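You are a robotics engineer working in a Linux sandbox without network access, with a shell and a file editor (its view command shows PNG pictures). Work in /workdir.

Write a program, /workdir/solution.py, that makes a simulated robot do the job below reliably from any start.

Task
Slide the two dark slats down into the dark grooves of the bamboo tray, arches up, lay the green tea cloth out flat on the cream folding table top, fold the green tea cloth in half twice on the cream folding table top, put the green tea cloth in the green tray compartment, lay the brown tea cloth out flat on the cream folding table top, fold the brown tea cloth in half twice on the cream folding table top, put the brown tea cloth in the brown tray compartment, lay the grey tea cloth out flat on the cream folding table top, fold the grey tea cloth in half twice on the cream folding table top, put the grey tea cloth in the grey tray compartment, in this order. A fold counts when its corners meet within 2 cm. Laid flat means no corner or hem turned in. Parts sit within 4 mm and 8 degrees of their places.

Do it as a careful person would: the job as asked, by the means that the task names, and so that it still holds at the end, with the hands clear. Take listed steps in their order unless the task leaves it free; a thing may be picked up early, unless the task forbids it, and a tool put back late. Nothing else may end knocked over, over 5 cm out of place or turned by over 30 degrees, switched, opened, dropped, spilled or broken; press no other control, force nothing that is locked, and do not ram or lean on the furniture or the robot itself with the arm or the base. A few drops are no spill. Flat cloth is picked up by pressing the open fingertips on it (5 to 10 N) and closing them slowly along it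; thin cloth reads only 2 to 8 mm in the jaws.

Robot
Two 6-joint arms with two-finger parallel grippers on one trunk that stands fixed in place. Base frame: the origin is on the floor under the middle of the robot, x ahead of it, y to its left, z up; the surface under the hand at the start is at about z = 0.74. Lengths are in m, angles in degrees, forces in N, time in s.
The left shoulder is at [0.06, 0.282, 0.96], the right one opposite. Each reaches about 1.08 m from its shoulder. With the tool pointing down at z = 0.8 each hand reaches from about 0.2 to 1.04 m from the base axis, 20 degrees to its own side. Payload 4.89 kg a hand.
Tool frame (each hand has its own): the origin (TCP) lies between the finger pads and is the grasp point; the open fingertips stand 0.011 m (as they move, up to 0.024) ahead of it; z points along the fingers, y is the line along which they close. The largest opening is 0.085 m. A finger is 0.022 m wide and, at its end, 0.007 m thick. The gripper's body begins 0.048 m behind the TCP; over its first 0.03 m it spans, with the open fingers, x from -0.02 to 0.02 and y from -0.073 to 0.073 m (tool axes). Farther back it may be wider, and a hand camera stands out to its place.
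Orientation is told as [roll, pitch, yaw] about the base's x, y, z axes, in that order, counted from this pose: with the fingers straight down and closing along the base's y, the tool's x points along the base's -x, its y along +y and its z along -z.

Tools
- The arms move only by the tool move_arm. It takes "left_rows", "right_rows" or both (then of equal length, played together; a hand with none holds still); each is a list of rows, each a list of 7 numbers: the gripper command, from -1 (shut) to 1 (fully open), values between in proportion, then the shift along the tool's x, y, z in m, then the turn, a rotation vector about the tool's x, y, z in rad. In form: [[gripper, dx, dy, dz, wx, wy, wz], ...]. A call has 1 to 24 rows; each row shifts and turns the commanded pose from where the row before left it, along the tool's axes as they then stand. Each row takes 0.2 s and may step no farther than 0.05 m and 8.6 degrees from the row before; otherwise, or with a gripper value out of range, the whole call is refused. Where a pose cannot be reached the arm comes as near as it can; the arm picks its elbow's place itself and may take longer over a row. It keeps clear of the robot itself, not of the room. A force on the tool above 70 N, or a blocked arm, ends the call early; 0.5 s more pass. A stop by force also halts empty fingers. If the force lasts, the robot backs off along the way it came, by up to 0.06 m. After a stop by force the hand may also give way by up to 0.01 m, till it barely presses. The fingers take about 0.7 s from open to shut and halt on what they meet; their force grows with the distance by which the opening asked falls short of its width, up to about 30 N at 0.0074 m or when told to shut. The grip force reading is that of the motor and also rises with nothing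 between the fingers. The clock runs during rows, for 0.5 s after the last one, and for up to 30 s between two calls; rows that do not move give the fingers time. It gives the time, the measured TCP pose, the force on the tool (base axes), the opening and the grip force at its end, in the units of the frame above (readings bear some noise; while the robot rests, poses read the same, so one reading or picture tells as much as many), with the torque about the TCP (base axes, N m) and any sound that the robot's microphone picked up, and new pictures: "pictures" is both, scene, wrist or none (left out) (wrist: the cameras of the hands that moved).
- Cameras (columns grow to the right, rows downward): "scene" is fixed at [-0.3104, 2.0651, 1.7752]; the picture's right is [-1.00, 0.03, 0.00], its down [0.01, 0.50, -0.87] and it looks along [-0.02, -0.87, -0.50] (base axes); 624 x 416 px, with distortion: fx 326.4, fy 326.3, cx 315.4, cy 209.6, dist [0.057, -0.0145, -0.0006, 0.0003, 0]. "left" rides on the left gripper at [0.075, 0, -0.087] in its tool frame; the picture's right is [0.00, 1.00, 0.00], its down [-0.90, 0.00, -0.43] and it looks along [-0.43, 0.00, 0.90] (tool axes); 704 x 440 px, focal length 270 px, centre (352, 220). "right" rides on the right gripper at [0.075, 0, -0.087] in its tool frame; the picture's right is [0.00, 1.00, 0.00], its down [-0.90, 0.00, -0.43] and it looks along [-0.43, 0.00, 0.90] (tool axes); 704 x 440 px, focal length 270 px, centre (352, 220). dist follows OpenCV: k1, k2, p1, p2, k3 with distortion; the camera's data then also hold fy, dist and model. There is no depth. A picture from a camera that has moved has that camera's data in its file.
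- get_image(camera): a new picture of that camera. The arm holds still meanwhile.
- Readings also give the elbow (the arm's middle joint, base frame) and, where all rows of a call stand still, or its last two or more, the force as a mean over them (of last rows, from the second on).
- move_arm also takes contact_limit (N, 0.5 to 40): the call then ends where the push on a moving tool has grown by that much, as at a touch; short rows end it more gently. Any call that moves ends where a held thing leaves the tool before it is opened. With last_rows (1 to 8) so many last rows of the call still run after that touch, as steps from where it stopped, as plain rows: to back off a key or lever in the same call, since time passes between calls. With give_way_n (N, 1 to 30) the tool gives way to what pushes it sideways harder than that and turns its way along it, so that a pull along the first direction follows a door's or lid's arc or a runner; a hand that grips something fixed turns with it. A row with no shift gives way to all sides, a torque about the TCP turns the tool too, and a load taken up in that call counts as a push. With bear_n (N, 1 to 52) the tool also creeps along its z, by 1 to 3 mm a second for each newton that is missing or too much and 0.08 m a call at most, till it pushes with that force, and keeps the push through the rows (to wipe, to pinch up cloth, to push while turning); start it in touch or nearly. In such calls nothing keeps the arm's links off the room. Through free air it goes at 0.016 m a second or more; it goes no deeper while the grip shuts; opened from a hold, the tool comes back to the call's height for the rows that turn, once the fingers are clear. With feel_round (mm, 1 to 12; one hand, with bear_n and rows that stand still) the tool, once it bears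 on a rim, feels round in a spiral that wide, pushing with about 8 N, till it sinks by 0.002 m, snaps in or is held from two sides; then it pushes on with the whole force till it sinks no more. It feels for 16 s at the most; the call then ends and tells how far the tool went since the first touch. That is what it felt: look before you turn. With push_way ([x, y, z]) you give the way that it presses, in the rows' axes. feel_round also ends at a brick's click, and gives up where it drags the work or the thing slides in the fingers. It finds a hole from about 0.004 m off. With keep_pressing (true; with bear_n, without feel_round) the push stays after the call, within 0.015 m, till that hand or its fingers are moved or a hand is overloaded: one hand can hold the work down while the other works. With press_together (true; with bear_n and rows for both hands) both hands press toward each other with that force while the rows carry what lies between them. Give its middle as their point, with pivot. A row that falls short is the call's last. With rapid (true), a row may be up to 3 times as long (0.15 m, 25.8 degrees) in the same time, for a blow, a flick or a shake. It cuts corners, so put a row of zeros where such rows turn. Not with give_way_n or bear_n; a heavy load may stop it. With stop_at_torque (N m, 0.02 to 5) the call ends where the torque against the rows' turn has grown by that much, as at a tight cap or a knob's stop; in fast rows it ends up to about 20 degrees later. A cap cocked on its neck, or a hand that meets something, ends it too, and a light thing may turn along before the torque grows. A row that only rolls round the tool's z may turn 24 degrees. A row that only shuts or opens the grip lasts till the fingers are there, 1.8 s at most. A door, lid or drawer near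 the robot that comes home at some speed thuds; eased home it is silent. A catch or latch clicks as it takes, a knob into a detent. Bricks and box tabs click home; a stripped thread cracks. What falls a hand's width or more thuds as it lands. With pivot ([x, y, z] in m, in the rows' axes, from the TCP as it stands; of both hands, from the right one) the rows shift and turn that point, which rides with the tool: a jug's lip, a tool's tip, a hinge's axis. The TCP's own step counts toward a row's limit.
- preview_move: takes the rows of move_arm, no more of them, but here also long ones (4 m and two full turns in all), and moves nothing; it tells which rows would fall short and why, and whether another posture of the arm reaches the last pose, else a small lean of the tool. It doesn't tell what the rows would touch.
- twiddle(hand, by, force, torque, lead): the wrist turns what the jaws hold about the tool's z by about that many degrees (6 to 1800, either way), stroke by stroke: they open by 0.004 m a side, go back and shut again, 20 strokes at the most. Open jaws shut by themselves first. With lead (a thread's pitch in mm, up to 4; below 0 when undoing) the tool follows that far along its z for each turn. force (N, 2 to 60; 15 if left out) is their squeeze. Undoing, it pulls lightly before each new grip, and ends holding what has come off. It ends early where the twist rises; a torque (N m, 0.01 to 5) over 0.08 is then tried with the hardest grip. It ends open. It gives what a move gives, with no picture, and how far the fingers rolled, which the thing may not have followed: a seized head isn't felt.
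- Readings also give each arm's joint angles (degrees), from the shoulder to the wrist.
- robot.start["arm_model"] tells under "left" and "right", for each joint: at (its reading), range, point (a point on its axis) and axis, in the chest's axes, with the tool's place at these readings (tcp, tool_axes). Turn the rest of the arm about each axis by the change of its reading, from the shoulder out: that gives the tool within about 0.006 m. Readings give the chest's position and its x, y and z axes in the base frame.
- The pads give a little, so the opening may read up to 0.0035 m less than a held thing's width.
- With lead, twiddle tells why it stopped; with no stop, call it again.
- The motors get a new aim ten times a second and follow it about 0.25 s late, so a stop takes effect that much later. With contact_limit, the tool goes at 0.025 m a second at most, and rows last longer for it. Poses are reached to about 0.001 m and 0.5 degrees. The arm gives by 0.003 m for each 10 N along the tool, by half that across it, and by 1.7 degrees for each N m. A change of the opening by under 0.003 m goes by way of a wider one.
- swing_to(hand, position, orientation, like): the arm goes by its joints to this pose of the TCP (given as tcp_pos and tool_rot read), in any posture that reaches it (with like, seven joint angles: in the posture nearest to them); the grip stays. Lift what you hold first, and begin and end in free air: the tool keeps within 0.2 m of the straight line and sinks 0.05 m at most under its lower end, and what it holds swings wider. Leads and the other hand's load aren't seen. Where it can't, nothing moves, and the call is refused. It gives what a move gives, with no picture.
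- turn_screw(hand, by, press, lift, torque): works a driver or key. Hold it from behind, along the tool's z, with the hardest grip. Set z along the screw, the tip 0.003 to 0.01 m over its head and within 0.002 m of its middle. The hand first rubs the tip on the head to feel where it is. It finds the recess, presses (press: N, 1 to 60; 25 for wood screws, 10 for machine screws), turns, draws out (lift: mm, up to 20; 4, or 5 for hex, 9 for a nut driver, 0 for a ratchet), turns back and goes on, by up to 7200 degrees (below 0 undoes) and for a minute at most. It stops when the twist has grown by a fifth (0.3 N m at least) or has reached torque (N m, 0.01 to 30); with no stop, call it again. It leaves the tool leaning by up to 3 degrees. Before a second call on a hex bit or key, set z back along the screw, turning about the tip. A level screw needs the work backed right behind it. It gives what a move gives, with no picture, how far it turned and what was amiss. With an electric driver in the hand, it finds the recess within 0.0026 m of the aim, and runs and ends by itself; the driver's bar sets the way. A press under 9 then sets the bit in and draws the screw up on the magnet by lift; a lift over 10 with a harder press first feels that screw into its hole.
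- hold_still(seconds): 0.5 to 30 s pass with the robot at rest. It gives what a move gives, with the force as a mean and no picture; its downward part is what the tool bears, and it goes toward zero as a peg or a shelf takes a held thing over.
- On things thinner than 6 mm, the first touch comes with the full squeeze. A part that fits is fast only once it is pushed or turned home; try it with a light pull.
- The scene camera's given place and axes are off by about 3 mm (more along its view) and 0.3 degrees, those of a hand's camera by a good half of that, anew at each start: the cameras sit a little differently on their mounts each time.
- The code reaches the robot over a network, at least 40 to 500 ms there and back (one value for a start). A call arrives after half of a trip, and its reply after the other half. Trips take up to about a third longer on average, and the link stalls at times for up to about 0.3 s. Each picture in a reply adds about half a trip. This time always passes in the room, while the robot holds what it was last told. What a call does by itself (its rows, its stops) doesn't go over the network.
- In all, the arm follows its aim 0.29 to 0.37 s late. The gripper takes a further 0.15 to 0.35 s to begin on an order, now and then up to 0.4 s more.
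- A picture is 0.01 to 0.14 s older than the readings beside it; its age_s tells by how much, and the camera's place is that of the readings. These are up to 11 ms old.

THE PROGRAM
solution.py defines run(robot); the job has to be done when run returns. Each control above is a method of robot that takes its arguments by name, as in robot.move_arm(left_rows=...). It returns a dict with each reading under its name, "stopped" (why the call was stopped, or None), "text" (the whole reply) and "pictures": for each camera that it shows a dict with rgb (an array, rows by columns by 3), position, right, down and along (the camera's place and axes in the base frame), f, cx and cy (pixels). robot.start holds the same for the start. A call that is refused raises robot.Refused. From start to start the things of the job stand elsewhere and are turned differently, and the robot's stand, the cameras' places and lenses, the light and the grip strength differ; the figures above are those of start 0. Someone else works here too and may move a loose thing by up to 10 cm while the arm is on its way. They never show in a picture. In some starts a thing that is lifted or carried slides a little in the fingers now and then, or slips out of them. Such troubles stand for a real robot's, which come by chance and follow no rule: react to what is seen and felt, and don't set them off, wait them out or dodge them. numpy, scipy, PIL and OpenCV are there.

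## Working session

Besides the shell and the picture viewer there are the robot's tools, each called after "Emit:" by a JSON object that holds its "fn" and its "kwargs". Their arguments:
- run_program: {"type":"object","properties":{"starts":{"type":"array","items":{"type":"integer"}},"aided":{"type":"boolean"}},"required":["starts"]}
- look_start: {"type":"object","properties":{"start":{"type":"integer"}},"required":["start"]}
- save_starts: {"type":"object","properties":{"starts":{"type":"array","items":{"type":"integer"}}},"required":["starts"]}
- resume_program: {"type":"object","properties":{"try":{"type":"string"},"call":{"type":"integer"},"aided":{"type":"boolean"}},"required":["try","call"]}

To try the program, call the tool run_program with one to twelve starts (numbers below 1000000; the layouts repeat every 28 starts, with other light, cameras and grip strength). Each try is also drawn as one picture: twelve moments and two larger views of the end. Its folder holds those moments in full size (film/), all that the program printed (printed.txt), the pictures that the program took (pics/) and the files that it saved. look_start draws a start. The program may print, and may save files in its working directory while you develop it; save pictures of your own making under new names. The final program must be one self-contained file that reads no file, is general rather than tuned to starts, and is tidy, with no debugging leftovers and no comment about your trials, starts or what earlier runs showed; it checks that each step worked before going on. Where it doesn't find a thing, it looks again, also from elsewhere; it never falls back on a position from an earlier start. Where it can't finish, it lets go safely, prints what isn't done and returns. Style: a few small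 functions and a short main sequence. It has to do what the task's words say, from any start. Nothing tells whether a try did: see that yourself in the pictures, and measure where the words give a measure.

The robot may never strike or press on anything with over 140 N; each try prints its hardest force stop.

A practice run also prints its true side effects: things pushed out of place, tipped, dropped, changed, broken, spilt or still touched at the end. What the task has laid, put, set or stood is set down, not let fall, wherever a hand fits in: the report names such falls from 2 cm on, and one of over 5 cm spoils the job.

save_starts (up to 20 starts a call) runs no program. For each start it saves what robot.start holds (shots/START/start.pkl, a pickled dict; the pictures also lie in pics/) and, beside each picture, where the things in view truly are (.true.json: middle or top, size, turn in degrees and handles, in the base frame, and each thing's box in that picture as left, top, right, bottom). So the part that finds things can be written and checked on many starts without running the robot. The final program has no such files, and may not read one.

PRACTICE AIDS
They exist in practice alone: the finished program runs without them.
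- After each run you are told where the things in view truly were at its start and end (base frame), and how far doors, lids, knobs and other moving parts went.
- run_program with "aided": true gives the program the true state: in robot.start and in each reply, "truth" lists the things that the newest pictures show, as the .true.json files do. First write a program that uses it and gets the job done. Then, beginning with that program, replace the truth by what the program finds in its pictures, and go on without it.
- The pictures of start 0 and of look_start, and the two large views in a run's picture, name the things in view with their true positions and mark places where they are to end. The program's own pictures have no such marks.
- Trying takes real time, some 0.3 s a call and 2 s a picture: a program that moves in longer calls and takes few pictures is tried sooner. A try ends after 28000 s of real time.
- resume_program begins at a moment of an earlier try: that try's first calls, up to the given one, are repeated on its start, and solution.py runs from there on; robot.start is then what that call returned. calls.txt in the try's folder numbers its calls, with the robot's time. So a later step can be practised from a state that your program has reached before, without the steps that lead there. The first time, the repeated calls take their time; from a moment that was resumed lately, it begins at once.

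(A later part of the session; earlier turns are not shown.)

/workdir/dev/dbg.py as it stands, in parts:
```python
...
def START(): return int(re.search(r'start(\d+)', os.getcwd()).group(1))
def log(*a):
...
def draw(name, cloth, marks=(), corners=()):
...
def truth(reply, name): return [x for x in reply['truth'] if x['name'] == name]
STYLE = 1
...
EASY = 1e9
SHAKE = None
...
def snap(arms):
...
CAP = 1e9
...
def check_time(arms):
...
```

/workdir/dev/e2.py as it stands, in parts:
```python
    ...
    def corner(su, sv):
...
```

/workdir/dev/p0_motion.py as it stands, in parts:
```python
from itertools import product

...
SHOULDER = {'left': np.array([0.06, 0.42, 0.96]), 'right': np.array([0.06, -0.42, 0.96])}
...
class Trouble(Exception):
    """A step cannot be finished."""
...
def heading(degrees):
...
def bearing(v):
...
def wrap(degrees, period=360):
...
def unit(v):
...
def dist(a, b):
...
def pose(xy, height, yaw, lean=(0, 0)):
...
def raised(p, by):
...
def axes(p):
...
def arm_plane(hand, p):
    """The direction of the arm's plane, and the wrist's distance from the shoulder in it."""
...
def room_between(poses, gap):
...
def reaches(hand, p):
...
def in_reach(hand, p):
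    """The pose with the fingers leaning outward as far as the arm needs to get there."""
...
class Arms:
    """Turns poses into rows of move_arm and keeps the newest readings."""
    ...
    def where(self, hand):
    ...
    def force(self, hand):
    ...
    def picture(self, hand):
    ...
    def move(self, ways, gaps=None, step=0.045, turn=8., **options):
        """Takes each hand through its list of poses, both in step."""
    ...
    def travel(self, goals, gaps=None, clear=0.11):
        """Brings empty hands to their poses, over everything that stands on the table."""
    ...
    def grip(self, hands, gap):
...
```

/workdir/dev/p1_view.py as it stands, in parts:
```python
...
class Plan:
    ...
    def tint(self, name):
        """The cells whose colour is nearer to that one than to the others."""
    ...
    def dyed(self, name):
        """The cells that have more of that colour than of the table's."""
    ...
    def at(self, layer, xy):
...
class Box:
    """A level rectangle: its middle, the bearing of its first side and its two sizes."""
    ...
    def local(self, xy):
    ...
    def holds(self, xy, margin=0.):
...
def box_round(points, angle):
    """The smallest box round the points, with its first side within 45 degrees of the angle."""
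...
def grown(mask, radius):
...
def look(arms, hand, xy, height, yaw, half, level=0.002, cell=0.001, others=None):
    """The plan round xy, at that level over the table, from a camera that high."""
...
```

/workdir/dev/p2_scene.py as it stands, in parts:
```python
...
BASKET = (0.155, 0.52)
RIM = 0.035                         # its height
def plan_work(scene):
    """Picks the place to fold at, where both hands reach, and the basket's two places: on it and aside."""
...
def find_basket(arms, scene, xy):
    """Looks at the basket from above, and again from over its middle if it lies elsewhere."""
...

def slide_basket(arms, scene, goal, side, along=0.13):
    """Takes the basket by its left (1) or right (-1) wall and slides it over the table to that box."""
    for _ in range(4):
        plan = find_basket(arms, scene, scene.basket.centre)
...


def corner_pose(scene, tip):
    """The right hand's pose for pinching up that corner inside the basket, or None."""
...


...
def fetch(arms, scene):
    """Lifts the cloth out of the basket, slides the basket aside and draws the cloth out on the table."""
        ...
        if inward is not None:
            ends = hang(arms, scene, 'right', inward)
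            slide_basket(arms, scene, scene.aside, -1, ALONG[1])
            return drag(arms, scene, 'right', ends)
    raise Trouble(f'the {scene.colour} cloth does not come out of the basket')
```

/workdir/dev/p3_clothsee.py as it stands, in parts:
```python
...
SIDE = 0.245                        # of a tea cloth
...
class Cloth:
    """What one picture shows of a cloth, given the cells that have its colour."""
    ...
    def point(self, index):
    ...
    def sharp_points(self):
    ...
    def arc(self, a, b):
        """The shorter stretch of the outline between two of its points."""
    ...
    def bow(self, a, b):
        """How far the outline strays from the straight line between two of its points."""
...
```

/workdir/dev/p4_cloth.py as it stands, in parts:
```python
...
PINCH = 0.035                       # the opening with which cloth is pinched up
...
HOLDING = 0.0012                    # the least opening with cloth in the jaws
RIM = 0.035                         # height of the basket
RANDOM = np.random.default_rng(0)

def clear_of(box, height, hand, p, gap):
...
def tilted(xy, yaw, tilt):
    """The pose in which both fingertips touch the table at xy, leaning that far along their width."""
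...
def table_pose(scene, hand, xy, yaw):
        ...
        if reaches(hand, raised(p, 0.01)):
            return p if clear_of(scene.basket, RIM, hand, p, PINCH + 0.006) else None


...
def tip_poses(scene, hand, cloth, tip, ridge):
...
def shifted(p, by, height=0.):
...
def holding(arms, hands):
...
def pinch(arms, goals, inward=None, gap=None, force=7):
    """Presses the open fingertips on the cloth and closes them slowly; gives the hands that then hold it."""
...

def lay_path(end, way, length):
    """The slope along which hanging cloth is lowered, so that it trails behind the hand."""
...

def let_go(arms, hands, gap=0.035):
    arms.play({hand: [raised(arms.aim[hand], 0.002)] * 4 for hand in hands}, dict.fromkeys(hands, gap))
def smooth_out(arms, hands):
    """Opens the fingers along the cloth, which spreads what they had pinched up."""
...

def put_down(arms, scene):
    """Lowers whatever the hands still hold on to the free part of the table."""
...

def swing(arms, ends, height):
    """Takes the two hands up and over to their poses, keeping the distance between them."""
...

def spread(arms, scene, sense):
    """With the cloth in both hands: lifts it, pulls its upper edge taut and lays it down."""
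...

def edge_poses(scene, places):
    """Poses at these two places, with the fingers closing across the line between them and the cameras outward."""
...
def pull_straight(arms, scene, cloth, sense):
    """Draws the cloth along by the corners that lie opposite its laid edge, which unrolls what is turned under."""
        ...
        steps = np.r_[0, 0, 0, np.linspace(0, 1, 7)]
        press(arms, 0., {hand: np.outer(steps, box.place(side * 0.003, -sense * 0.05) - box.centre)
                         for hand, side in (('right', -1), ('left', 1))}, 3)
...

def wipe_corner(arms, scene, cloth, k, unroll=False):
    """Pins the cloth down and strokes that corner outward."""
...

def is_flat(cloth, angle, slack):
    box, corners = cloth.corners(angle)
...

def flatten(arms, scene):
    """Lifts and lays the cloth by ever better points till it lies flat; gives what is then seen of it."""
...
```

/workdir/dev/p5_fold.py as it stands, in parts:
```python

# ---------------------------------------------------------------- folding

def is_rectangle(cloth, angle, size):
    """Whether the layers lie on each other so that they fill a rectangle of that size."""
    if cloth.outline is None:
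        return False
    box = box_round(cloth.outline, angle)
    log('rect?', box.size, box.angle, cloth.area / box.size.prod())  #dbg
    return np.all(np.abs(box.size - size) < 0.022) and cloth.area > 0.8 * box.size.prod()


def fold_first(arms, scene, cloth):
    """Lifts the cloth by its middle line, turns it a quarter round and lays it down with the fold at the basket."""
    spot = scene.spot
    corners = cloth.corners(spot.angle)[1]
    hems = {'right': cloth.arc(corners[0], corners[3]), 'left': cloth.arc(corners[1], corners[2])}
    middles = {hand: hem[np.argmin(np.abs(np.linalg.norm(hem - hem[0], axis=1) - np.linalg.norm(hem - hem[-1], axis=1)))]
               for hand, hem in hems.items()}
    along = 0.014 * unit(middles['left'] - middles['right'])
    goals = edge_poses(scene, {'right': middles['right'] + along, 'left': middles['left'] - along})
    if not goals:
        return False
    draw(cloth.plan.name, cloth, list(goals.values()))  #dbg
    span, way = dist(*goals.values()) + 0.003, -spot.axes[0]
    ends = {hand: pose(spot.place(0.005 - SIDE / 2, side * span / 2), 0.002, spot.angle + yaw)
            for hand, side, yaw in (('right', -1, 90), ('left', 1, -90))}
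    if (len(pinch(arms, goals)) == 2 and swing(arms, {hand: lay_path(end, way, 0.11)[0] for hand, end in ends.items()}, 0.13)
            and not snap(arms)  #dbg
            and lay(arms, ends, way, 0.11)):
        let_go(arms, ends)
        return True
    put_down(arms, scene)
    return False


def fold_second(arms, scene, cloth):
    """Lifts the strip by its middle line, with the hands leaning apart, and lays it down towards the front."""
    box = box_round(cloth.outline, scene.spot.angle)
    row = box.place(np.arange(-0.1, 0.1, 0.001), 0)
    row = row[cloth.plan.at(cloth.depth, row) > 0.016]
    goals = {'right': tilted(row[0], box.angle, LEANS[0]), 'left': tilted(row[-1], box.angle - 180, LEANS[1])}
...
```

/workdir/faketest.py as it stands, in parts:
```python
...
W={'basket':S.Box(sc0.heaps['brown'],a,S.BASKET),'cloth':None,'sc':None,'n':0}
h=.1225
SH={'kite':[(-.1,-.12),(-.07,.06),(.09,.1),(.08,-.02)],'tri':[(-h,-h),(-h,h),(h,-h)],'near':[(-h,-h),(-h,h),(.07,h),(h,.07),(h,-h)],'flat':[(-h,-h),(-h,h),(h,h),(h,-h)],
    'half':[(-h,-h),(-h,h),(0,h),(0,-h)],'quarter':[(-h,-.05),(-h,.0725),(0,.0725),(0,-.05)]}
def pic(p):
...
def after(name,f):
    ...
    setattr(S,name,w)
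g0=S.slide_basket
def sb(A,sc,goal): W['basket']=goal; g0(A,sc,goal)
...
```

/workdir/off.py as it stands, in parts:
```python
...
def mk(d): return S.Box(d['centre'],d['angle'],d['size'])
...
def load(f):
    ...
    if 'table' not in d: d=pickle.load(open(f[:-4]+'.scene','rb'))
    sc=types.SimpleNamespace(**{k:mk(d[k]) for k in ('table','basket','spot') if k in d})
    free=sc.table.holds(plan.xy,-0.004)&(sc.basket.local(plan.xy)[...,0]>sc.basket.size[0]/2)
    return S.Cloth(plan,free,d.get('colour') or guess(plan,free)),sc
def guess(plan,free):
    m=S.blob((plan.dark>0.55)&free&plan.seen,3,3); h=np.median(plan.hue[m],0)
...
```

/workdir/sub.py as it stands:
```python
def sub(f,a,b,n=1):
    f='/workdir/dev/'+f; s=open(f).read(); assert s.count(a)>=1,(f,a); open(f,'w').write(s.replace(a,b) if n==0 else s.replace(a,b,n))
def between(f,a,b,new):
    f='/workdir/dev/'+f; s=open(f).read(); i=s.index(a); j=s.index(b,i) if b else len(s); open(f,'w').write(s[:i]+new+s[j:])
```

View /workdir/v/a.jpg

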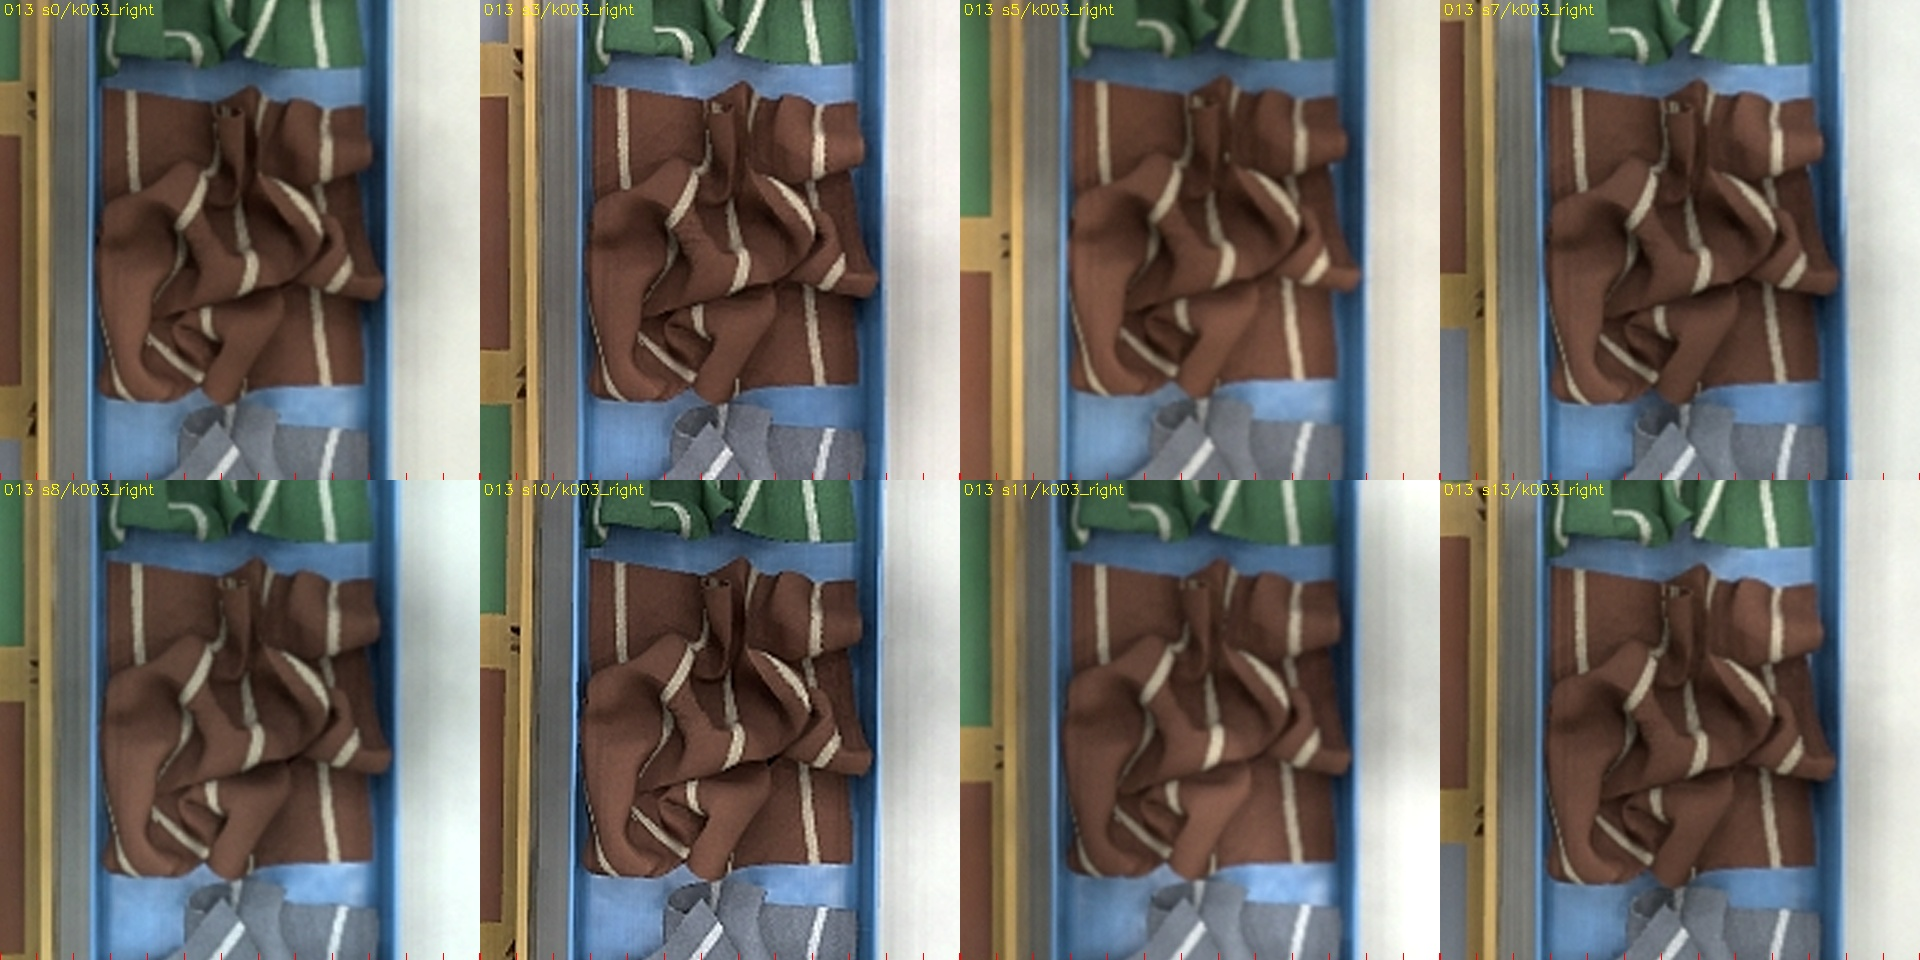

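```bash
cd /workdir; cat > /tmp/ed.py <<'EOF'
from sub import *
f='p4_cloth.py'
sub(f,"RIM = 0.035                         # height of the basket\n","HANG = 0.36                         # the height at which a cloth held by a corner is off the table\n")
sub(f,"return p if clear_of(scene.basket, RIM, hand, p, PINCH + 0.006) else None",
 "return p if all(clear_of(box, 0.04, hand, p, PINCH + 0.006) for box in (scene.basket, scene.shelf)) else None")
between(f,"def lay_path(","def let_go(",'''def lay_path(end, way, length, run=0.):
    """The slope along which hanging cloth is lowered, so that it trails behind the hand and is dragged by run."""
    slope = [(length + 0.025 + run, length + 0.02), (length - 0.01 + 0.3 * run, length - 0.02),
             (0.48 * length, 0.52 * length), (0.025, 0.04), (-0.004, 0.018), (0, 0.004)]
    return [shifted(end, -back * way, height) for back, height in slope]


def lay(arms, paths):
    if any(np.linalg.norm(in_reach(hand, path[0])[:3] - arms.aim[hand][:3]) > 0.03 for hand, path in paths.items()):
        if not arms.move({hand: path[:1] for hand, path in paths.items()}):
            return False
    return arms.move(paths, step=0.03)


''')
between(f,"def put_down(","def swing(",'''def hang(arms, scene, hand, inward=None):
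    """Lifts the cloth till it hangs free from that hand; gives the path for laying it out towards the front."""
    here, way = arms.aim[hand], scene.spot.angle + 75
    end = pose(scene.spot.place(0.04, 0.1), 0.002, here[3] if inward is None else here[3] + way + 180 - inward + FACE)
    azimuth = arm_plane(hand, end)[0]
    end[3] = azimuth + wrap(end[3] - azimuth)
    path = lay_path(end, heading(way), HANG - 0.04)
    path[0] = raised(path[0], 0.04)
    arms.move({hand: [pose(here, HANG, here[3], here[4:]), path[0]]})
    return path


def drag(arms, hand, path):
    """Lays the hanging cloth out along the path; gives where the held corner then lies, as {score: place}."""
    laid = lay(arms, {hand: path})
    let_go(arms, [hand])
    return [(path[-1], 1.)] if laid else []


def put_down(arms, scene):
    """Lowers whatever the hands still hold on to the free part of the table."""
    hands = [hand for hand in holding(arms, SHOULDER) if arms.gap[hand] == 0]
    if len(hands) == 1:
        arms.travel({hand: scene.park[hand] for hand in SHOULDER if hand not in hands})
        return drag(arms, hands[0], hang(arms, scene, hands[0]))
    if hands:
        ends = laid_poses(scene, arms.aim, 0)
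        swing(arms, {hand: raised(p, 0.15) for hand, p in ends.items()}, 0.02)
        arms.move({hand: [raised(p, 0.012)] for hand, p in ends.items()})
        let_go(arms, hands)
    return []


def laid_poses(scene, held, sense):
    """Where the two hands end if they lay the cloth down towards the table's front (1) or its back (-1)."""
    span, turn = dist(*held.values()), scene.spot.angle - wrap(bearing(held['left'] - held['right']) - 90) - 90
    return {hand: pose(scene.spot.place(along - 0.085, sense * (SIDE / 2 - 0.02)), 0.001, held[hand][3] + turn)
            for hand, along in (('right', 0), ('left', span))}


''')
between(f,"def spread(","def edge_poses(",'''def over_edge(scene, path):
    """The path with a start from which the cloth's lower hem is drawn over the table's front edge."""
    out = scene.table.size[1] / 2 + 0.035 - scene.table.local(path[-1][:2])[1]
    way = scene.table.axes[1]
    return [shifted(path[-1], back * way, height) for back, height in
            ((out, SIDE), (out, SIDE - 0.11), (0.13, 0.11))] + path[-3:]


def spread(arms, scene, sense):
    """With the cloth in both hands: lifts it, pulls its upper edge taut and lays it down."""
    way, along = sense * scene.spot.axes[1], scene.spot.axes[0]
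    ends = laid_poses(scene, arms.aim, sense)
    log('sense', sense, [round(wrap(p[3] - scene.spot.angle, 180)) for p in ends.values()])  #dbg
    if not swing(arms, {hand: shifted(end, -0.24 * way, SIDE + 0.01) for hand, end in ends.items()}, 0.16):
        return None
    span = dist(*arms.aim.values())
    if (arms.force('right') - arms.force('left'))[:2] @ along < 4:
        arms.move({'left': [shifted(arms.aim['left'], (0.33 - span) * along)], 'right': [arms.aim['right']]},
                  step=0.005, contact_limit=2.5)
    if len(holding(arms, SHOULDER)) < 2:
        return None
    span = dist(arms.where('left'), arms.where('right')) - 0.008
    if SHAKE: snap(arms)  #dbg
    log('span', span)  #dbg
    ends['left'][:2] = ends['right'][:2] + span * along
    paths = {hand: lay_path(end, way, SIDE - 0.02, 0.06) for hand, end in ends.items()}
    if sense < 0 and span < SIDE - 0.01 and EDGE:
        paths = {hand: over_edge(scene, path) for hand, path in paths.items()}
    if not lay(arms, paths):
        return None
    smooth_out(arms, ends)
    return ends


def look_at_cloth(arms, scene, xy=None, height=0.46):
    xy = scene.spot.place(0.025, -0.03) if xy is None else xy
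    for _ in range(2):
        plan = look(arms, 'left', xy, height, scene.spot.angle - 180, 0.3, others={'right': scene.park['right']})
        free = (scene.table.holds(plan.xy, -0.004) & (scene.basket.local(plan.xy)[..., 0] < -BASKET[0] / 2 - 0.004)
                & (scene.shelf.local(plan.xy)[..., 0] > scene.shelf.size[0] / 2 + 0.004))
        cloth = Cloth(plan, plan.dyed(scene.colour) & free & ~plan.tint('blue'))
        pickle.dump({k: vars(getattr(scene, k)) for k in ('table', 'basket', 'spot', 'shelf')} | {'colour': scene.colour}, open(plan.name + '.scene', 'wb'))  #dbg
        draw(plan.name, cloth); log(plan.name, 'area', cloth.area / SIDE ** 2)  #dbg
        if cloth.outline is None or plan.seen[grown(cloth.mask, 4)].all():
            break
        xy, height = box_round(cloth.outline, 0).centre + 0.02 * scene.spot.axes[0], 0.52
    return cloth


def pair_worth(cloth, a, b):
    """How sure it is that these two points are neighbouring corners of the cloth."""
    span, (low, high) = dist(a.xy, b.xy), sorted((a.score, b.score))
    hem = np.clip(2 - cloth.bow(a, b) / 0.012, 0, 1) * np.clip((span - 0.7 * SIDE) / (0.2 * SIDE), 0, 1)
    return (low + (0.5 + hem) * high) * (0.15 < span < SIDE + 0.02)


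def hem_points(cloth, corner):
    """Points on the two hems that meet in the tip farthest from that corner, a hand's width from the tip if possible."""
    far = cloth.point(np.argmax(np.linalg.norm(cloth.outline - corner.xy, axis=1)))
    found = [far]
    for way in (1, -1):
        points = [cloth.point((far.index + way * k) % len(cloth.outline)) for k in range(5, 200, 5)]
        straight = list(takewhile(lambda point: cloth.bow(far, point) < 0.008 and dist(point.xy, far.xy) < 0.14, points))
        found += straight[-5:-4]
    return sorted(found, key=lambda point: -dist(point.xy, far.xy))


def pair_poses(scene, cloth, a, b):
    """The two tips by hand, the poses for pinching them up and the sense in which the cloth is then laid; or None."""
    tips = dict(zip(('right', 'left'), (a, b) if (b.xy - a.xy) @ heading(scene.spot.angle + 45) > 0 else (b, a)))
    across = heading(bearing(tips['left'].xy - tips['right'].xy) - 90)
    sense = np.sign((cloth.plan.xy[cloth.mask].mean(0) - tips['right'].xy) @ across)
    ridge = lambda tip: tip.inward if STYLE == 0 and 75 < tip.angle < 110 else bearing(across)
    options = []
    for (cost, right), (more, left) in product(*(tip_poses(scene, hand, cloth, tip, ridge(tip)) for hand, tip in tips.items())):
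        goals = {'right': right, 'left': left}
        ends = laid_poses(scene, goals, sense)
        room = min(room_between(goals, PINCH), room_between(ends, 0.) + 0.01)
        if room > 0.005 and all(abs(p[3] - arm_plane(hand, p)[0]) < 165 for hand, p in ends.items()):
            options.append((cost + more - 200 * min(room, 0.04) + 0.03 * (abs(right[3] - 45) + abs(left[3] + 135)), goals))
    return (tips, min(options, key=lambda option: option[0])[1], sense) if options else None


def choose_pair(scene, cloth, tips):
    """pair_poses of the two tips most like neighbouring corners, else of a corner just laid and a hem point."""
    is_open = cloth.area > 0.75 * SIDE ** 2
    options = []
    for a, b in combinations(tips, 2):
        worth = pair_worth(cloth, a, b)
        found = worth > 1.2 and (is_open or not (a.held and b.held)) and pair_poses(scene, cloth, a, b)
        if found:
            options.append((worth + 0.2 * (found[2] < 0) - 0.5 * (a.held and b.held) + 0.1 * RANDOM.normal(), found))
    best = max(options, key=lambda option: option[0], default=(0, None))
    log('worth', best[0])  #dbg
    held = [tip for tip in tips if tip.held]
    if len(held) == 1 and not is_open and not (best[1] and min(tip.score for tip in best[1][0].values()) > 0.5):
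        log('CONE')  #dbg
        return next(filter(None, (pair_poses(scene, cloth, held[0], point) for point in hem_points(cloth, held[0]))), best[1])
    return best[1]


def lift_by_one(arms, scene, cloth, tips):
    """Hangs the cloth up by its plainest corner and lays it out; gives what drag gives."""
    for tip in sorted(tips, key=lambda tip: 0.1 * RANDOM.normal() - tip.score + 0.5 * tip.held + tip.angle / 500):
        for hand in ('right', 'left'):
            options = tip_poses(scene, hand, cloth, tip, tip.inward + 90 * (tip.angle < 68))
            if options:
                goal = min(options, key=lambda option: option[0] + 0.03 * abs(option[1][3] - arms.aim[hand][3]))[1]
                draw(cloth.plan.name, cloth, [goal], tips); log('single', hand, tip.score)  #dbg
                if hand == 'right':
                    arms.travel({'left': scene.park['left']})
                if not pinch(arms, {hand: goal}, {hand: tip.inward}):
                    return []
                return [(place, tip.score) for place, _ in drag(arms, hand, hang(arms, scene, hand, tip.inward))]
    raise Trouble('the cloth lies out of reach')


def lift_by_two(arms, scene, tips, goals, sense):
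    """Lifts the cloth by two tips and lays it down again; gives where they then lie, each with its score."""
    log('pair', [(round(float(t.score), 2), round(t.angle)) for t in tips.values()], sense)  #dbg
    ends = len(pinch(arms, goals, {hand: tip.inward for hand, tip in tips.items()})) == 2 and spread(arms, scene, sense)
    return [(ends[hand], tips[hand].score) for hand in ends] if ends else put_down(arms, scene)


''')
sub(f,"-sense * 0.05) - box.centre)","-sense * 0.04) - box.centre)")
between(f,"def wipe_corner(","def is_flat(","")
between(f,"def flatten(",None,'''def flatten(arms, scene, laid):
    """Lifts and lays the cloth by ever better points till it lies flat; gives what is then seen of it."""
    tries, close_calls, sense = 0, 0, 0
    for _ in range(40):
        cloth = look_at_cloth(arms, scene)
        if cloth.outline is None:
            return None
        share = cloth.area / SIDE ** 2
        if is_flat(cloth, scene.spot.angle, min(1, close_calls / 6)):
            return cloth
        if arms.reply['time_s'] > EASY and share > 0.9: log('EASY'); return cloth  #dbg
        check_time(arms)  #dbg
        close_calls += share > 0.9
        if sense and share > 0.82:
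            pull_straight(arms, scene, cloth, sense)
            laid, sense = [(shifted(place, -sense * 0.03 * scene.spot.axes[1]), score) for place, score in laid], 0
            continue
        tips = cloth.sharp_points()
        for place, score in laid:
            tip = min(tips, key=lambda tip: dist(tip.xy, place))
            if dist(tip.xy, place) < 0.06:
                tip.held, tip.score = True, max(tip.score, 0.6 * score)
        global SHAKE; SHAKE = share > 0.72  #dbg
        tries = 0 if share > 0.75 else tries + 1
        choice = tries <= 3 and choose_pair(scene, cloth, tips)
        if choice:
            draw(cloth.plan.name, cloth, list(choice[1].values()), tips)  #dbg
            laid = lift_by_two(arms, scene, *choice)
            sense = choice[2] if len(laid) == 2 else 0
        else:
            laid, tries, sense = lift_by_one(arms, scene, cloth, tips), 0, 0
    raise Trouble('the cloth does not come to lie flat')
''')
sub(f,"gives where the held corner then lies, as {score: place}.","gives a list with the held corner's place and score.")
sub('p0_motion.py',"from itertools import product","from itertools import combinations, product, takewhile")
f='p2_scene.py'
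between(f,"def slide_basket(","def corner_pose(",'''def slide_basket(arms, scene, goal, side, along):
    """Takes the basket by its left (1) or right (-1) wall and slides it over the table to that box."""
    there = lambda: dist(scene.basket.centre, goal.centre) < 0.02 and abs(scene.basket.angle - goal.angle) < 4
    for _ in range(4):
        if not there():
            grips = [pose(box.place(side * (BASKET[0] / 2 - 0.002), along), RIM - 0.016, box.angle - 90)
                     for box in (scene.basket, goal)]
            arms.travel({'left': grips[0]}, {'left': 0.02})
            if arms.move({'left': [raised(grips[0], 0.03), grips[0]]}, step=0.03):
                arms.grip(['left'], 0)
                if holding(arms, ['left']):
                    arms.move({'left': grips[1:]}, step=0.025, turn=2)
                    scene.basket = goal
                arms.grip(['left'], 0.02)
        plan = find_basket(arms, scene, scene.basket.centre)
        if there():
            return plan
    raise Trouble('the basket cannot be slid')


''')
between(f,"            ends = hang(","    raise Trouble(f'the {scene",'''            path = hang(arms, scene, 'right', inward)
            slide_basket(arms, scene, scene.aside, -1, ALONG[1])
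            return drag(arms, 'right', path)
''')
open('/workdir/dev/p5_fold.py','w').write('''

# ---------------------------------------------------------------- folding

def is_rectangle(cloth, angle, size):
    """Whether the layers lie on each other so that they fill a rectangle of that size."""
    if cloth.outline is None:
        return False
    box = box_round(cloth.outline, angle)
    log('rect?', box.size, box.angle, cloth.area / box.size.prod())  #dbg
    return np.all(np.abs(box.size - size) < 0.022) and cloth.area > 0.8 * box.size.prod()


def double(arms, scene, goals, way, force):
    """Lifts the cloth by the line between the two poses till both halves hang, and lays it down that way."""
    if len(pinch(arms, goals, force=force)) == 2:
        ends = {hand: shifted(p, 0.075 * way, 0.002) for hand, p in goals.items()}
        if (arms.move({hand: [raised(p, 0.13)] for hand, p in goals.items()}, step=0.03)
                and not snap(arms)  #dbg
                and lay(arms, {hand: lay_path(end, way, 0.11) for hand, end in ends.items()})):
            let_go(arms, ends)
            return True
    put_down(arms, scene)
    return False


def fold_first(arms, scene, cloth):
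    """Doubles the flat cloth between the middles of its left and right hems."""
    corners = cloth.corners(scene.spot.angle)[1]
    hems = {'right': cloth.arc(corners[0], corners[3]), 'left': cloth.arc(corners[1], corners[2])}
    middles = {hand: hem[np.argmin(np.abs(np.linalg.norm(hem - hem[0], axis=1) - np.linalg.norm(hem - hem[-1], axis=1)))]
               for hand, hem in hems.items()}
    along = unit(middles['left'] - middles['right'])
    goals = edge_poses(scene, {'right': middles['right'] + 0.014 * along, 'left': middles['left'] - 0.014 * along})
    if goals: draw(cloth.plan.name, cloth, list(goals.values()))  #dbg
    return goals and double(arms, scene, goals, heading(bearing(along) + 90), 7)


def fold_second(arms, scene, cloth):
    """Doubles the strip across its middle, with the hands leaning apart."""
    box = box_round(cloth.outline, scene.spot.angle)
    row = box.place(0, np.arange(-0.1, 0.1, 0.001))
    row = row[cloth.plan.at(cloth.depth, row) > 0.016]
    goals = {'right': tilted(row[0], box.angle + 90, LEANS[0]), 'left': tilted(row[-1], box.angle - 90, LEANS[1])}
    draw(cloth.plan.name, cloth, list(goals.values())); log('room', room_between(goals, PINCH), [reaches(h, p) for h, p in goals.items()])  #dbg
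    return double(arms, scene, goals, -box.axes[0], 10)


def take_folded(arms, scene, cloth):
    """Pinches the folded cloth up by the middle of its last fold, with one finger beside it on the table."""
    box = box_round(cloth.outline, scene.spot.angle)
    row = box.place(np.arange(-0.1, 0.1, 0.001), 0)
    edge = row[cloth.plan.at(cloth.depth, row) > 0.0005][0]
    goal = pose(edge + (PINCH / 2 - 0.0045) * box.axes[0], 0.003, box.angle - 90, 4 * box.axes[0])
    draw(cloth.plan.name, cloth, [goal])  #dbg
    arms.travel({'left': scene.park['left']})
    return pinch(arms, {'right': goal}) and arms.move({'right': [raised(goal, 0.16)]}, step=0.03)


def put_in_tray(arms, scene):
    way = -scene.tray.axes[0]
    path = lay_path(pose(scene.compartments[scene.colour] + 0.042 * way, 0.011, scene.tray.angle - 90), way, 0.1)
    arms.move({'right': [raised(path[0], 0.04)]})
    lay(arms, {'right': path})
    let_go(arms, ['right'], 0.022)
''')
EOF
PYTHONPATH=/workdir python3 /tmp/ed.py
cat > dev/e10.py <<'EOF'


class Scene:
    def __init__(s, st):
        t = truth(st, 'cream folding table top')[0]; s.table = Box(t['top'], 45, t['size'])
        t = truth(st, 'bamboo tray')[0]; s.tray = Box(t['centre'], 45 + wrap(t['yaw'] - 45, 90), (0.182, 0.502))
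        s.heaps = {c: np.array(truth(st, c + ' tea cloth')[0]['centre'][:2]) for c in ('green', 'brown', 'grey')}
        s.compartments = {c: np.array(truth(st, c + ' tray compartment')[0]['top'][:2]) for c in s.heaps}

LEANS = (0, 18); FACE = 0; EDGE = True; ALONG = (0.13, 0.13)

def run(robot):
    global CAP, EASY, FACE, STYLE, ALONG, EDGE
    A = Arms(robot); sc = Scene(robot.start); st = START()
    n = ORDER.index(st); CAP = 330; EASY = 250
    FACE = 180 * (n % 2); STYLE = (2, 0)[n // 2 % 2]
    log('FACE', FACE, 'STYLE', STYLE, time.ctime())
    plan_work(sc)
    A.travel({'right': sc.park['right']})
    gone = set()
    try:
        find_basket(A, sc, sc.heaps['brown']); slide_basket(A, sc, sc.near, 1, 0.1)
        for k in range(3):
            sc.colour = colour = ('green', 'brown', 'grey')[(n // 4 + k) % 3]
            ALONG = [0.13 if 'green' in g else 0.055 for g in (gone, gone | {colour})]; gone.add(colour)
            check_time(A); laid = fetch(A, sc)
            while True:
                check_time(A)
                c = flatten(A, sc, laid); laid = []
                if c is None: return
                log('FLAT', A.reply['time_s'])
                if not fold_first(A, sc, c): continue
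                c = look_at_cloth(A, sc, sc.spot.place(0, 0.02), 0.36)
                if not is_rectangle(c, 45, (0.245, 0.1225)) and c.area > 0.6 * SIDE ** 2: continue
                log('HALF', A.reply['time_s'])
                if not fold_second(A, sc, c): continue
                c = look_at_cloth(A, sc, sc.spot.place(-0.02, 0.02), 0.28)
                if is_rectangle(c, 45, (0.1225, 0.1225)) or c.area < 0.4 * SIDE ** 2: break
            log('QUARTER', A.reply['time_s'])
            if take_folded(A, sc, c): A.picture('right'); put_in_tray(A, sc)
            look(A, 'right', sc.compartments[colour], 0.26, 45, 0.15, 0.012); log('PLACED', A.reply['time_s'])
    except (Cap, Trouble) as e:
        log('END', repr(e))
    log(time.ctime())
ORDER = [0, 3, 5, 7, 8, 10, 11, 13, 14, 18, 21, 26]
EOF
./build.sh dev/e10.py
cat > /tmp/ed2.py <<'EOF'
s=open('/workdir/faketest.py').read()
i=s.index('g0=S.slide_basket'); 
s=s[:i]+'''g0=S.find_basket
def fb(A,sc,xy):
    if hasattr(sc,'basket'): W['basket']=sc.basket
    return g0(A,sc,xy)
S.find_basket=fb
after('fetch',lambda *a:W.update(cloth='kite'))
after('lift_by_one',lambda *a:W.update(cloth='kite'))
after('lift_by_two',lambda *a:W.update(cloth={'kite':'tri','tri':'near','near':'flat','flat':'flat'}[W['cloth']]))
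after('fold_first',lambda *a:W.update(cloth='half')); after('fold_second',lambda *a:W.update(cloth='quarter'))
after('put_in_tray',lambda *a:W.update(cloth=None))
S.run(R)
'''
s=s.replace("'kite':[(-.1,-.12),(-.07,.06),(.09,.1),(.08,-.02)]","'kite':[(-.045,-.21),(-.1,-.11),(.045,.12),(.07,-.16)]")
s=s.replace("'half':[(-h,-h),(-h,h),(0,h),(0,-h)],'quarter':[(-h,-.05),(-h,.0725),(0,.0725),(0,-.05)]","'half':[(-h,-.04),(-h,.08),(h,.08),(h,-.04)],'quarter':[(-.08,-.04),(-.08,.08),(.04,.08),(.04,-.04)]")
open('/workdir/faketest.py','w').write(s)
s=open('/workdir/off.py').read()
i=s.index("    sc=types"); j=s.index("def guess")
s=s[:i]+'''    sc=types.SimpleNamespace(**{k:mk(d[k]) for k in ('table','basket','spot','shelf') if k in d}); sc.colour=d.get('colour')
    if 'shelf' in d: free=sc.table.holds(plan.xy,-0.004)&(sc.basket.local(plan.xy)[...,0]<-S.BASKET[0]/2-0.004)&(sc.shelf.local(plan.xy)[...,0]>sc.shelf.size[0]/2+0.004)
    else: free=sc.table.holds(plan.xy,-0.004)&(sc.basket.local(plan.xy)[...,0]>sc.basket.size[0]/2)
    return S.Cloth(plan,plan.dyed(sc.colour or guess(plan,free))&free&~plan.tint('blue')),sc
'''+s[j:]
open('/workdir/off.py','w').write(s)
EOF
python3 /tmp/ed2.py; mkdir -p /tmp/start0; cd /tmp/start0; rm -f *; time python3 /workdir/faketest.py; cut -c1-170 log.txt | head -150
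```

```text
FACE 0 STYLE 2 Mon Dec 21 23:31:36 2026
  #1 t2 n5 1.9/0s R 0.561 -0.176 h0.130 y45 l0 w85.0
  #2 t5 n10 2.9/0s L 0.705 -0.091 h0.338 y-135 l10 w85.0
k001_left basket [-0.313 -0.023] 43.069 [0.156 0.52 ]
  #4 t7 n8 2.5/0s L 0.774 0.039 h0.110 y-47 l0 w20.0
  #5 t9 n5 1.9/0s L 0.774 0.039 h0.019 y-47 l0 w20.0
  #6 t10 n1 1.1/0s L 0.774 0.039 h0.019 y-47 l0 w2.0
  #7 t12 n4 1.7/0s L 0.726 0.119 h0.019 y-45 l0 w2.0
  #8 t13 n1 1.1/0s L 0.726 0.119 h0.019 y-45 l0 w20.0
  #9 t15 n3 1.5/0s L 0.726 0.119 h0.110 y-45 l0 w20.0
  #10 t17 n8 2.5/0s L 0.704 -0.044 h0.338 y-135 l10 w85.0
k002_left basket [-0.286  0.066] 45.0 [0.155 0.52 ]
  #12 t19 n3 1.5/0s L 0.704 -0.042 h0.338 y-135 l10 w85.0
k003_left basket [-0.285  0.067] 45.0 [0.155 0.52 ]
  #14 t21 n8 2.5/0s R 0.662 0.149 h0.178 y45 l10 w85.0 L 0.738 0.354 h0.220 y-135 l0 w85.0
k004_right fetch green 0
  #16 t23 n5 1.9/0s R 0.561 0.110 h0.070 y45 l0 w30.0
  #17 t24 n3 1.5/0s R 0.561 0.110 h0.008 y45 l0 w30.0
  #18 t28 n13 3.5/0s R 0.561 0.110 h0.008 y45 l0 w2.0
  #19 t29 n2 1.3/0s R 0.561 0.110 h0.033 y45 l0 w2.0
pinch 0 {'right': 2.0}
  #20 t33 n16 4.1/0s R 0.847 -0.108 h0.382 y-13 l10 w2.0
  #21 t36 n8 2.5/0s L 0.598 0.037 h0.110 y-45 l0 w20.0
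  #22 t38 n5 1.9/0s L 0.598 0.037 h0.019 y-45 l0 w20.0
  #23 t39 n1 1.1/0s L 0.598 0.037 h0.019 y-45 l0 w2.0
  #24 t43 n16 4.1/0s L 0.870 0.306 h0.019 y-45 l0 w2.0
  #25 t44 n1 1.1/0s L 0.870 0.306 h0.019 y-45 l0 w20.0
  #26 t46 n3 1.5/0s L 0.870 0.306 h0.110 y-45 l0 w20.0
  #27 t48 n8 2.5/0s L 0.889 0.247 h0.338 y-135 l10 w85.0
k005_left basket [0.099 0.066] 45.0 [0.155 0.52 ]
  #29 t53 n21 5.1/0s R 0.674 0.191 h0.006 y-13 l0 w2.0
  #30 t55 n4 1.7/0s R 0.674 0.191 h0.008 y-13 l0 w35.0
  #31 t56 n3 1.5/0s L 0.889 0.247 h0.338 y-135 l10 w85.0 R 0.674 0.191 h0.110 y-13 l0 w35.0
  #32 t59 n8 2.5/0s L 0.717 0.050 h0.338 y-135 l10 w85.0 R 0.561 -0.176 h0.130 y45 l0 w35.0
k006_left area 0.503
flat? [0.333 0.004 0.275 0.126] [ 51.  37. 111.  97.] [0.164 0.316] 49.932
worth 0
CONE
pair [(0.0, 171), (0.6, 37)] -1.0
  #34 t62 n13 3.5/0s R 0.849 0.025 h0.070 y47 l0 w35.0 L 0.692 0.174 h0.070 y47 l0 w35.0
  #35 t64 n3 1.5/0s R 0.849 0.025 h0.004 y47 l0 w35.0 L 0.692 0.174 h0.004 y47 l0 w35.0
  #36 t68 n14 3.7/0s R 0.842 0.032 h0.004 y47 l0 w2.0 L 0.700 0.166 h0.004 y47 l0 w2.0
  #37 t69 n2 1.3/0s R 0.842 0.032 h0.029 y47 l0 w2.0 L 0.700 0.166 h0.029 y47 l0 w2.0
pinch 0 {'right': 2.0, 'left': 2.0}
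sense -1.0 [-90, -90]
  #38 t73 n16 4.1/0s L 0.697 0.267 h0.256 y-45 l0 w2.0 R 0.559 0.129 h0.256 y-45 l0 w2.0
  #39 t79 n24 5.7/0s L 0.782 0.352 h0.256 y-45 l0 w2.0 R 0.559 0.129 h0.256 y-45 l0 w2.0
  #40 t80 n3 1.5/0s L 0.793 0.363 h0.256 y-45 l0 w2.0 R 0.559 0.129 h0.256 y-45 l0 w2.0
span 0.322
  #41 t82 n2 1.3/0s R 0.510 0.179 h0.246 y-45 l0 w2.0 L 0.737 0.407 h0.246 y-45 l0 w2.0
  #42 t86 n17 4.3/0s R 0.729 -0.040 h0.005 y-45 l0 w2.0 L 0.957 0.187 h0.005 y-45 l3 w2.0
  #43 t89 n11 3.1/0s R 0.714 -0.056 h0.005 y-45 l0 w43.0 L 0.972 0.203 h0.005 y-45 l3 w43.0
  #44 t90 n3 1.5/0s L 0.972 0.203 h0.110 y-45 l8 w43.0 R 0.714 -0.056 h0.110 y-45 l0 w43.0
  #45 t93 n8 2.5/0s L 0.717 0.050 h0.338 y-135 l10 w85.0 R 0.561 -0.176 h0.130 y45 l0 w43.0
k007_left area 0.501
flat? [0.243 0.002 0.341 0.221] [ 47.  37.  47. 165.] [0.173 0.341] 89.81
worth 1.954
CONE
pair [(1.0, 90), (0.0, 47)] -1.0
  #47 t95 n8 2.5/0s R 0.731 -0.055 h0.070 y-45 l0 w35.0 L 0.858 0.073 h0.070 y-45 l0 w35.0
  #48 t97 n3 1.5/0s R 0.731 -0.055 h0.004 y-45 l0 w35.0 L 0.858 0.073 h0.004 y-45 l0 w35.0
  #49 t101 n14 3.7/0s R 0.738 -0.047 h0.004 y-45 l0 w2.0 L 0.851 0.065 h0.004 y-45 l0 w2.0
  #50 t102 n2 1.3/0s R 0.738 -0.047 h0.029 y-45 l0 w2.0 L 0.851 0.065 h0.029 y-45 l0 w2.0
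pinch 0 {'right': 2.0, 'left': 2.0}
sense -1.0 [-90, -90]
  #51 t105 n12 3.3/0s L 0.672 0.242 h0.256 y-45 l0 w2.0 R 0.559 0.129 h0.256 y-45 l0 w2.0
  #52 t111 n24 5.7/0s L 0.755 0.325 h0.256 y-45 l0 w2.0 R 0.559 0.129 h0.256 y-45 l0 w2.0
  #53 t114 n11 3.1/0s L 0.793 0.363 h0.256 y-45 l0 w2.0 R 0.559 0.129 h0.256 y-45 l0 w2.0
span 0.322
  #54 t115 n2 1.3/0s R 0.510 0.179 h0.246 y-45 l0 w2.0 L 0.737 0.407 h0.246 y-45 l0 w2.0
  #55 t120 n17 4.3/0s R 0.729 -0.040 h0.005 y-45 l0 w2.0 L 0.957 0.187 h0.005 y-45 l3 w2.0
  #56 t123 n11 3.1/0s R 0.714 -0.056 h0.005 y-45 l0 w43.0 L 0.972 0.203 h0.005 y-45 l3 w43.0
  #57 t124 n3 1.5/0s L 0.972 0.203 h0.110 y-45 l8 w43.0 R 0.714 -0.056 h0.110 y-45 l0 w43.0
  #58 t127 n8 2.5/0s L 0.717 0.050 h0.338 y-135 l10 w85.0 R 0.561 -0.176 h0.130 y45 l0 w43.0
k008_left area 0.977
flat? [0.243 0.217 0.222 0.244] [ 88. 174.  92.  90.] [0.245 0.247] 45.0
pull
  #60 t129 n7 2.3/0s R 0.566 0.094 h0.070 y38 l0 w2.0 L 0.712 0.208 h0.070 y-142 l0 w2.0
  #61 t130 n3 1.5/0s R 0.566 0.094 h0.004 y38 l0 w2.0 L 0.712 0.208 h0.004 y-142 l0 w2.0
  #62 t133 n10 2.9/0s R 0.536 0.121 h0.004 y38 l0 w2.0 L 0.686 0.238 h0.004 y-142 l0 w2.0
  #63 t135 n3 1.5/0s L 0.686 0.238 h0.110 y-142 l0 w2.0 R 0.536 0.121 h0.110 y38 l0 w2.0
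  #64 t137 n7 2.3/0s L 0.717 0.050 h0.338 y-135 l10 w85.0 R 0.561 -0.176 h0.130 y45 l0 w2.0
k009_left area 0.977
flat? [0.243 0.217 0.222 0.244] [ 88. 174.  92.  90.] [0.245 0.247] 45.0
worth 2.795
pair [(1.0, 90), (1.0, 88)] -1.0
  #66 t140 n8 2.5/0s R 0.731 -0.055 h0.070 y135 l0 w35.0 L 0.865 0.079 h0.070 y-45 l0 w35.0
  #67 t141 n3 1.5/0s R 0.731 -0.055 h0.004 y135 l0 w35.0 L 0.865 0.079 h0.004 y-45 l0 w35.0
  #68 t145 n14 3.7/0s R 0.738 -0.047 h0.004 y135 l0 w2.0 L 0.858 0.071 h0.004 y-45 l0 w2.0
  #69 t146 n2 1.3/0s R 0.738 -0.047 h0.029 y135 l0 w2.0 L 0.858 0.071 h0.029 y-45 l0 w2.0
pinch 0 {'right': 2.0, 'left': 2.0}
sense -1.0 [-90, -90]
  #70 t150 n12 3.3/0s L 0.678 0.249 h0.256 y-45 l0 w2.0 R 0.559 0.129 h0.256 y135 l0 w2.0
  #71 t155 n24 5.7/0s L 0.761 0.332 h0.256 y-45 l0 w2.0 R 0.559 0.129 h0.256 y135 l0 w2.0
  #72 t158 n9 2.7/0s L 0.793 0.363 h0.256 y-45 l0 w2.0 R 0.559 0.129 h0.256 y135 l0 w2.0
span 0.322
  #75 t159 n2 1.3/0s R 0.510 0.179 h0.246 y135 l0 w2.0 L 0.737 0.407 h0.246 y-45 l0 w2.0
  #76 t164 n17 4.3/0s R 0.729 -0.040 h0.005 y135 l0 w2.0 L 0.957 0.187 h0.005 y-45 l3 w2.0
  #77 t167 n11 3.1/0s R 0.714 -0.056 h0.005 y135 l0 w43.0 L 0.972 0.203 h0.005 y-45 l3 w43.0
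  #78 t168 n3 1.5/0s L 0.972 0.203 h0.110 y-45 l8 w43.0 R 0.714 -0.056 h0.110 y135 l0 w43.0
  #79 t171 n8 2.5/0s L 0.717 0.050 h0.338 y-135 l10 w85.0 R 0.561 -0.176 h0.130 y45 l0 w43.0
k010_left area 1.0
flat? [0.243 0.243 0.243 0.244] [88. 88. 92. 90.] [0.245 0.247] 45.0
FLAT 170.6
  #81 t173 n7 2.3/0s R 0.641 0.019 h0.070 y45 l0 w35.0 L 0.791 0.169 h0.070 y-135 l0 w35.0
  #82 t174 n3 1.5/0s R 0.641 0.019 h0.004 y45 l0 w35.0 L 0.791 0.169 h0.004 y-135 l0 w35.0
  #83 t178 n14 3.7/0s R 0.641 0.019 h0.004 y45 l0 w2.0 L 0.791 0.169 h0.004 y-135 l0 w2.0
  #84 t179 n2 1.3/0s R 0.641 0.019 h0.029 y45 l0 w2.0 L 0.791 0.169 h0.029 y-135 l0 w2.0
pinch 0 {'right': 2.0, 'left': 2.0}
  #85 t181 n4 1.7/0s R 0.641 0.019 h0.130 y45 l0 w2.0 L 0.791 0.169 h0.130 y-135 l0 w2.0
  #88 t182 n2 1.3/0s R 0.684 -0.024 h0.132 y45 l0 w2.0 L 0.833 0.126 h0.132 y-135 l0 w2.0
  #89 t185 n10 2.9/0s R 0.588 0.071 h0.006 y45 l0 w2.0 L 0.737 0.222 h0.006 y-135 l0 w2.0
  #90 t187 n4 1.7/0s R 0.588 0.071 h0.008 y45 l0 w35.0 L 0.737 0.222 h0.008 y-135 l0 w35.0
  #91 t188 n3 1.5/0s L 0.737 0.222 h0.110 y-135 l0 w35.0 R 0.588 0.071 h0.110 y45 l0 w35.0
  #92 t191 n6 2.1/0s L 0.664 0.068 h0.238 y-135 l10 w85.0 R 0.561 -0.176 h0.130 y45 l0 w35.0
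k011_left area 0.491
rect? [0.245 0.122] 45.0 0.991
HALF 190.6
room 0.018 [np.True_, np.True_]
  #94 t193 n8 2.5/0s R 0.734 0.076 h0.070 y135 l0 w35.0 L 0.679 0.131 h0.070 y-45 l18 w35.0
  #95 t195 n3 1.5/0s R 0.734 0.076 h0.004 y135 l0 w35.0 L 0.679 0.131 h0.007 y-45 l18 w35.0
  #96 t198 n14 3.7/0s R 0.734 0.076 h0.004 y135 l0 w2.0 L 0.679 0.131 h0.007 y-45 l18 w2.0
  #97 t200 n2 1.3/0s R 0.734 0.076 h0.029 y135 l0 w2.0 L 0.679 0.131 h0.032 y-45 l18 w2.0
pinch 0 {'right': 2.0, 'left': 2.0}
  #98 t201 n4 1.7/0s R 0.734 0.076 h0.130 y135 l0 w2.0 L 0.679 0.131 h0.133 y-45 l18 w2.0
  #101 t203 n2 1.3/0s R 0.776 0.119 h0.132 y135 l1 w2.0 L 0.721 0.174 h0.135 y-45 l18 w2.0
  #102 t206 n10 2.9/0s R 0.680 0.023 h0.006 y135 l0 w2.0 L 0.626 0.078 h0.009 y-45 l18 w2.0
  #103 t207 n4 1.7/0s R 0.680 0.023 h0.008 y135 l0 w35.0 L 0.626 0.078 h0.011 y-45 l18 w35.0
  #104 t209 n3 1.5/0s L 0.626 0.078 h0.110 y-45 l18 w35.0 R 0.680 0.023 h0.110 y135 l0 w35.0
  #105 t211 n8 2.5/0s L 0.650 0.054 h0.158 y-135 l10 w85.0 R 0.561 -0.176 h0.130 y45 l0 w35.0
k012_left area 0.238
rect? [0.12 0.12] 45.0 0.995
QUARTER 211.2
  #107 t214 n7 2.3/0s L 0.738 0.354 h0.220 y-135 l0 w85.0
  #108 t216 n8 2.5/0s R 0.655 0.060 h0.070 y-45 l4 w35.0
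  #109 t218 n3 1.5/0s R 0.655 0.060 h0.007 y-45 l4 w35.0
  #110 t221 n14 3.7/0s R 0.655 0.060 h0.007 y-45 l4 w2.0
  #111 t222 n2 1.3/0s R 0.655 0.060 h0.032 y-45 l4 w2.0
pinch 0 {'right': 2.0}
  #112 t224 n5 1.9/0s R 0.655 0.060 h0.163 y-45 l4 w2.0
  #114 t226 n3 1.5/0s R 0.593 -0.053 h0.171 y-45 l0 w2.0
  #115 t227 n1 1.1/0s R 0.593 -0.053 h0.131 y-45 l0 w2.0
  #116 t230 n9 2.7/0s R 0.504 -0.142 h0.015 y-45 l0 w2.0
  #117 t231 n4 1.7/0s R 0.504 -0.142 h0.017 y-45 l0 w22.0
  #118 t233 n3 1.5/0s R 0.504 -0.142 h0.110 y-45 l0 w22.0
  #119 t235 n8 2.5/0s R 0.573 -0.073 h0.138 y45 l10 w85.0
PLACED 235.4
  #121 t238 n8 2.5/0s L 0.870 0.307 h0.110 y-45 l0 w20.0
  #122 t240 n5 1.9/0s L 0.870 0.307 h0.019 y-45 l0 w20.0
  #123 t241 n1 1.1/0s L 0.870 0.307 h0.019 y-45 l0 w2.0/workdir/solution.py:462: RuntimeWarning: divide by zero encountered in divide
  self.stripes = np.clip(ridges / np.percentile(ridges[self.mask], 95) * 2 - 0.4, 0, 1)
/workdir/solution.py:462: RuntimeWarning: invalid value encountered in divide
  self.stripes = np.clip(ridges / np.percentile(ridges[self.mask], 95) * 2 - 0.4, 0, 1)

real	0m16.063s
user	0m14.954s
sys	0m1.148s
```

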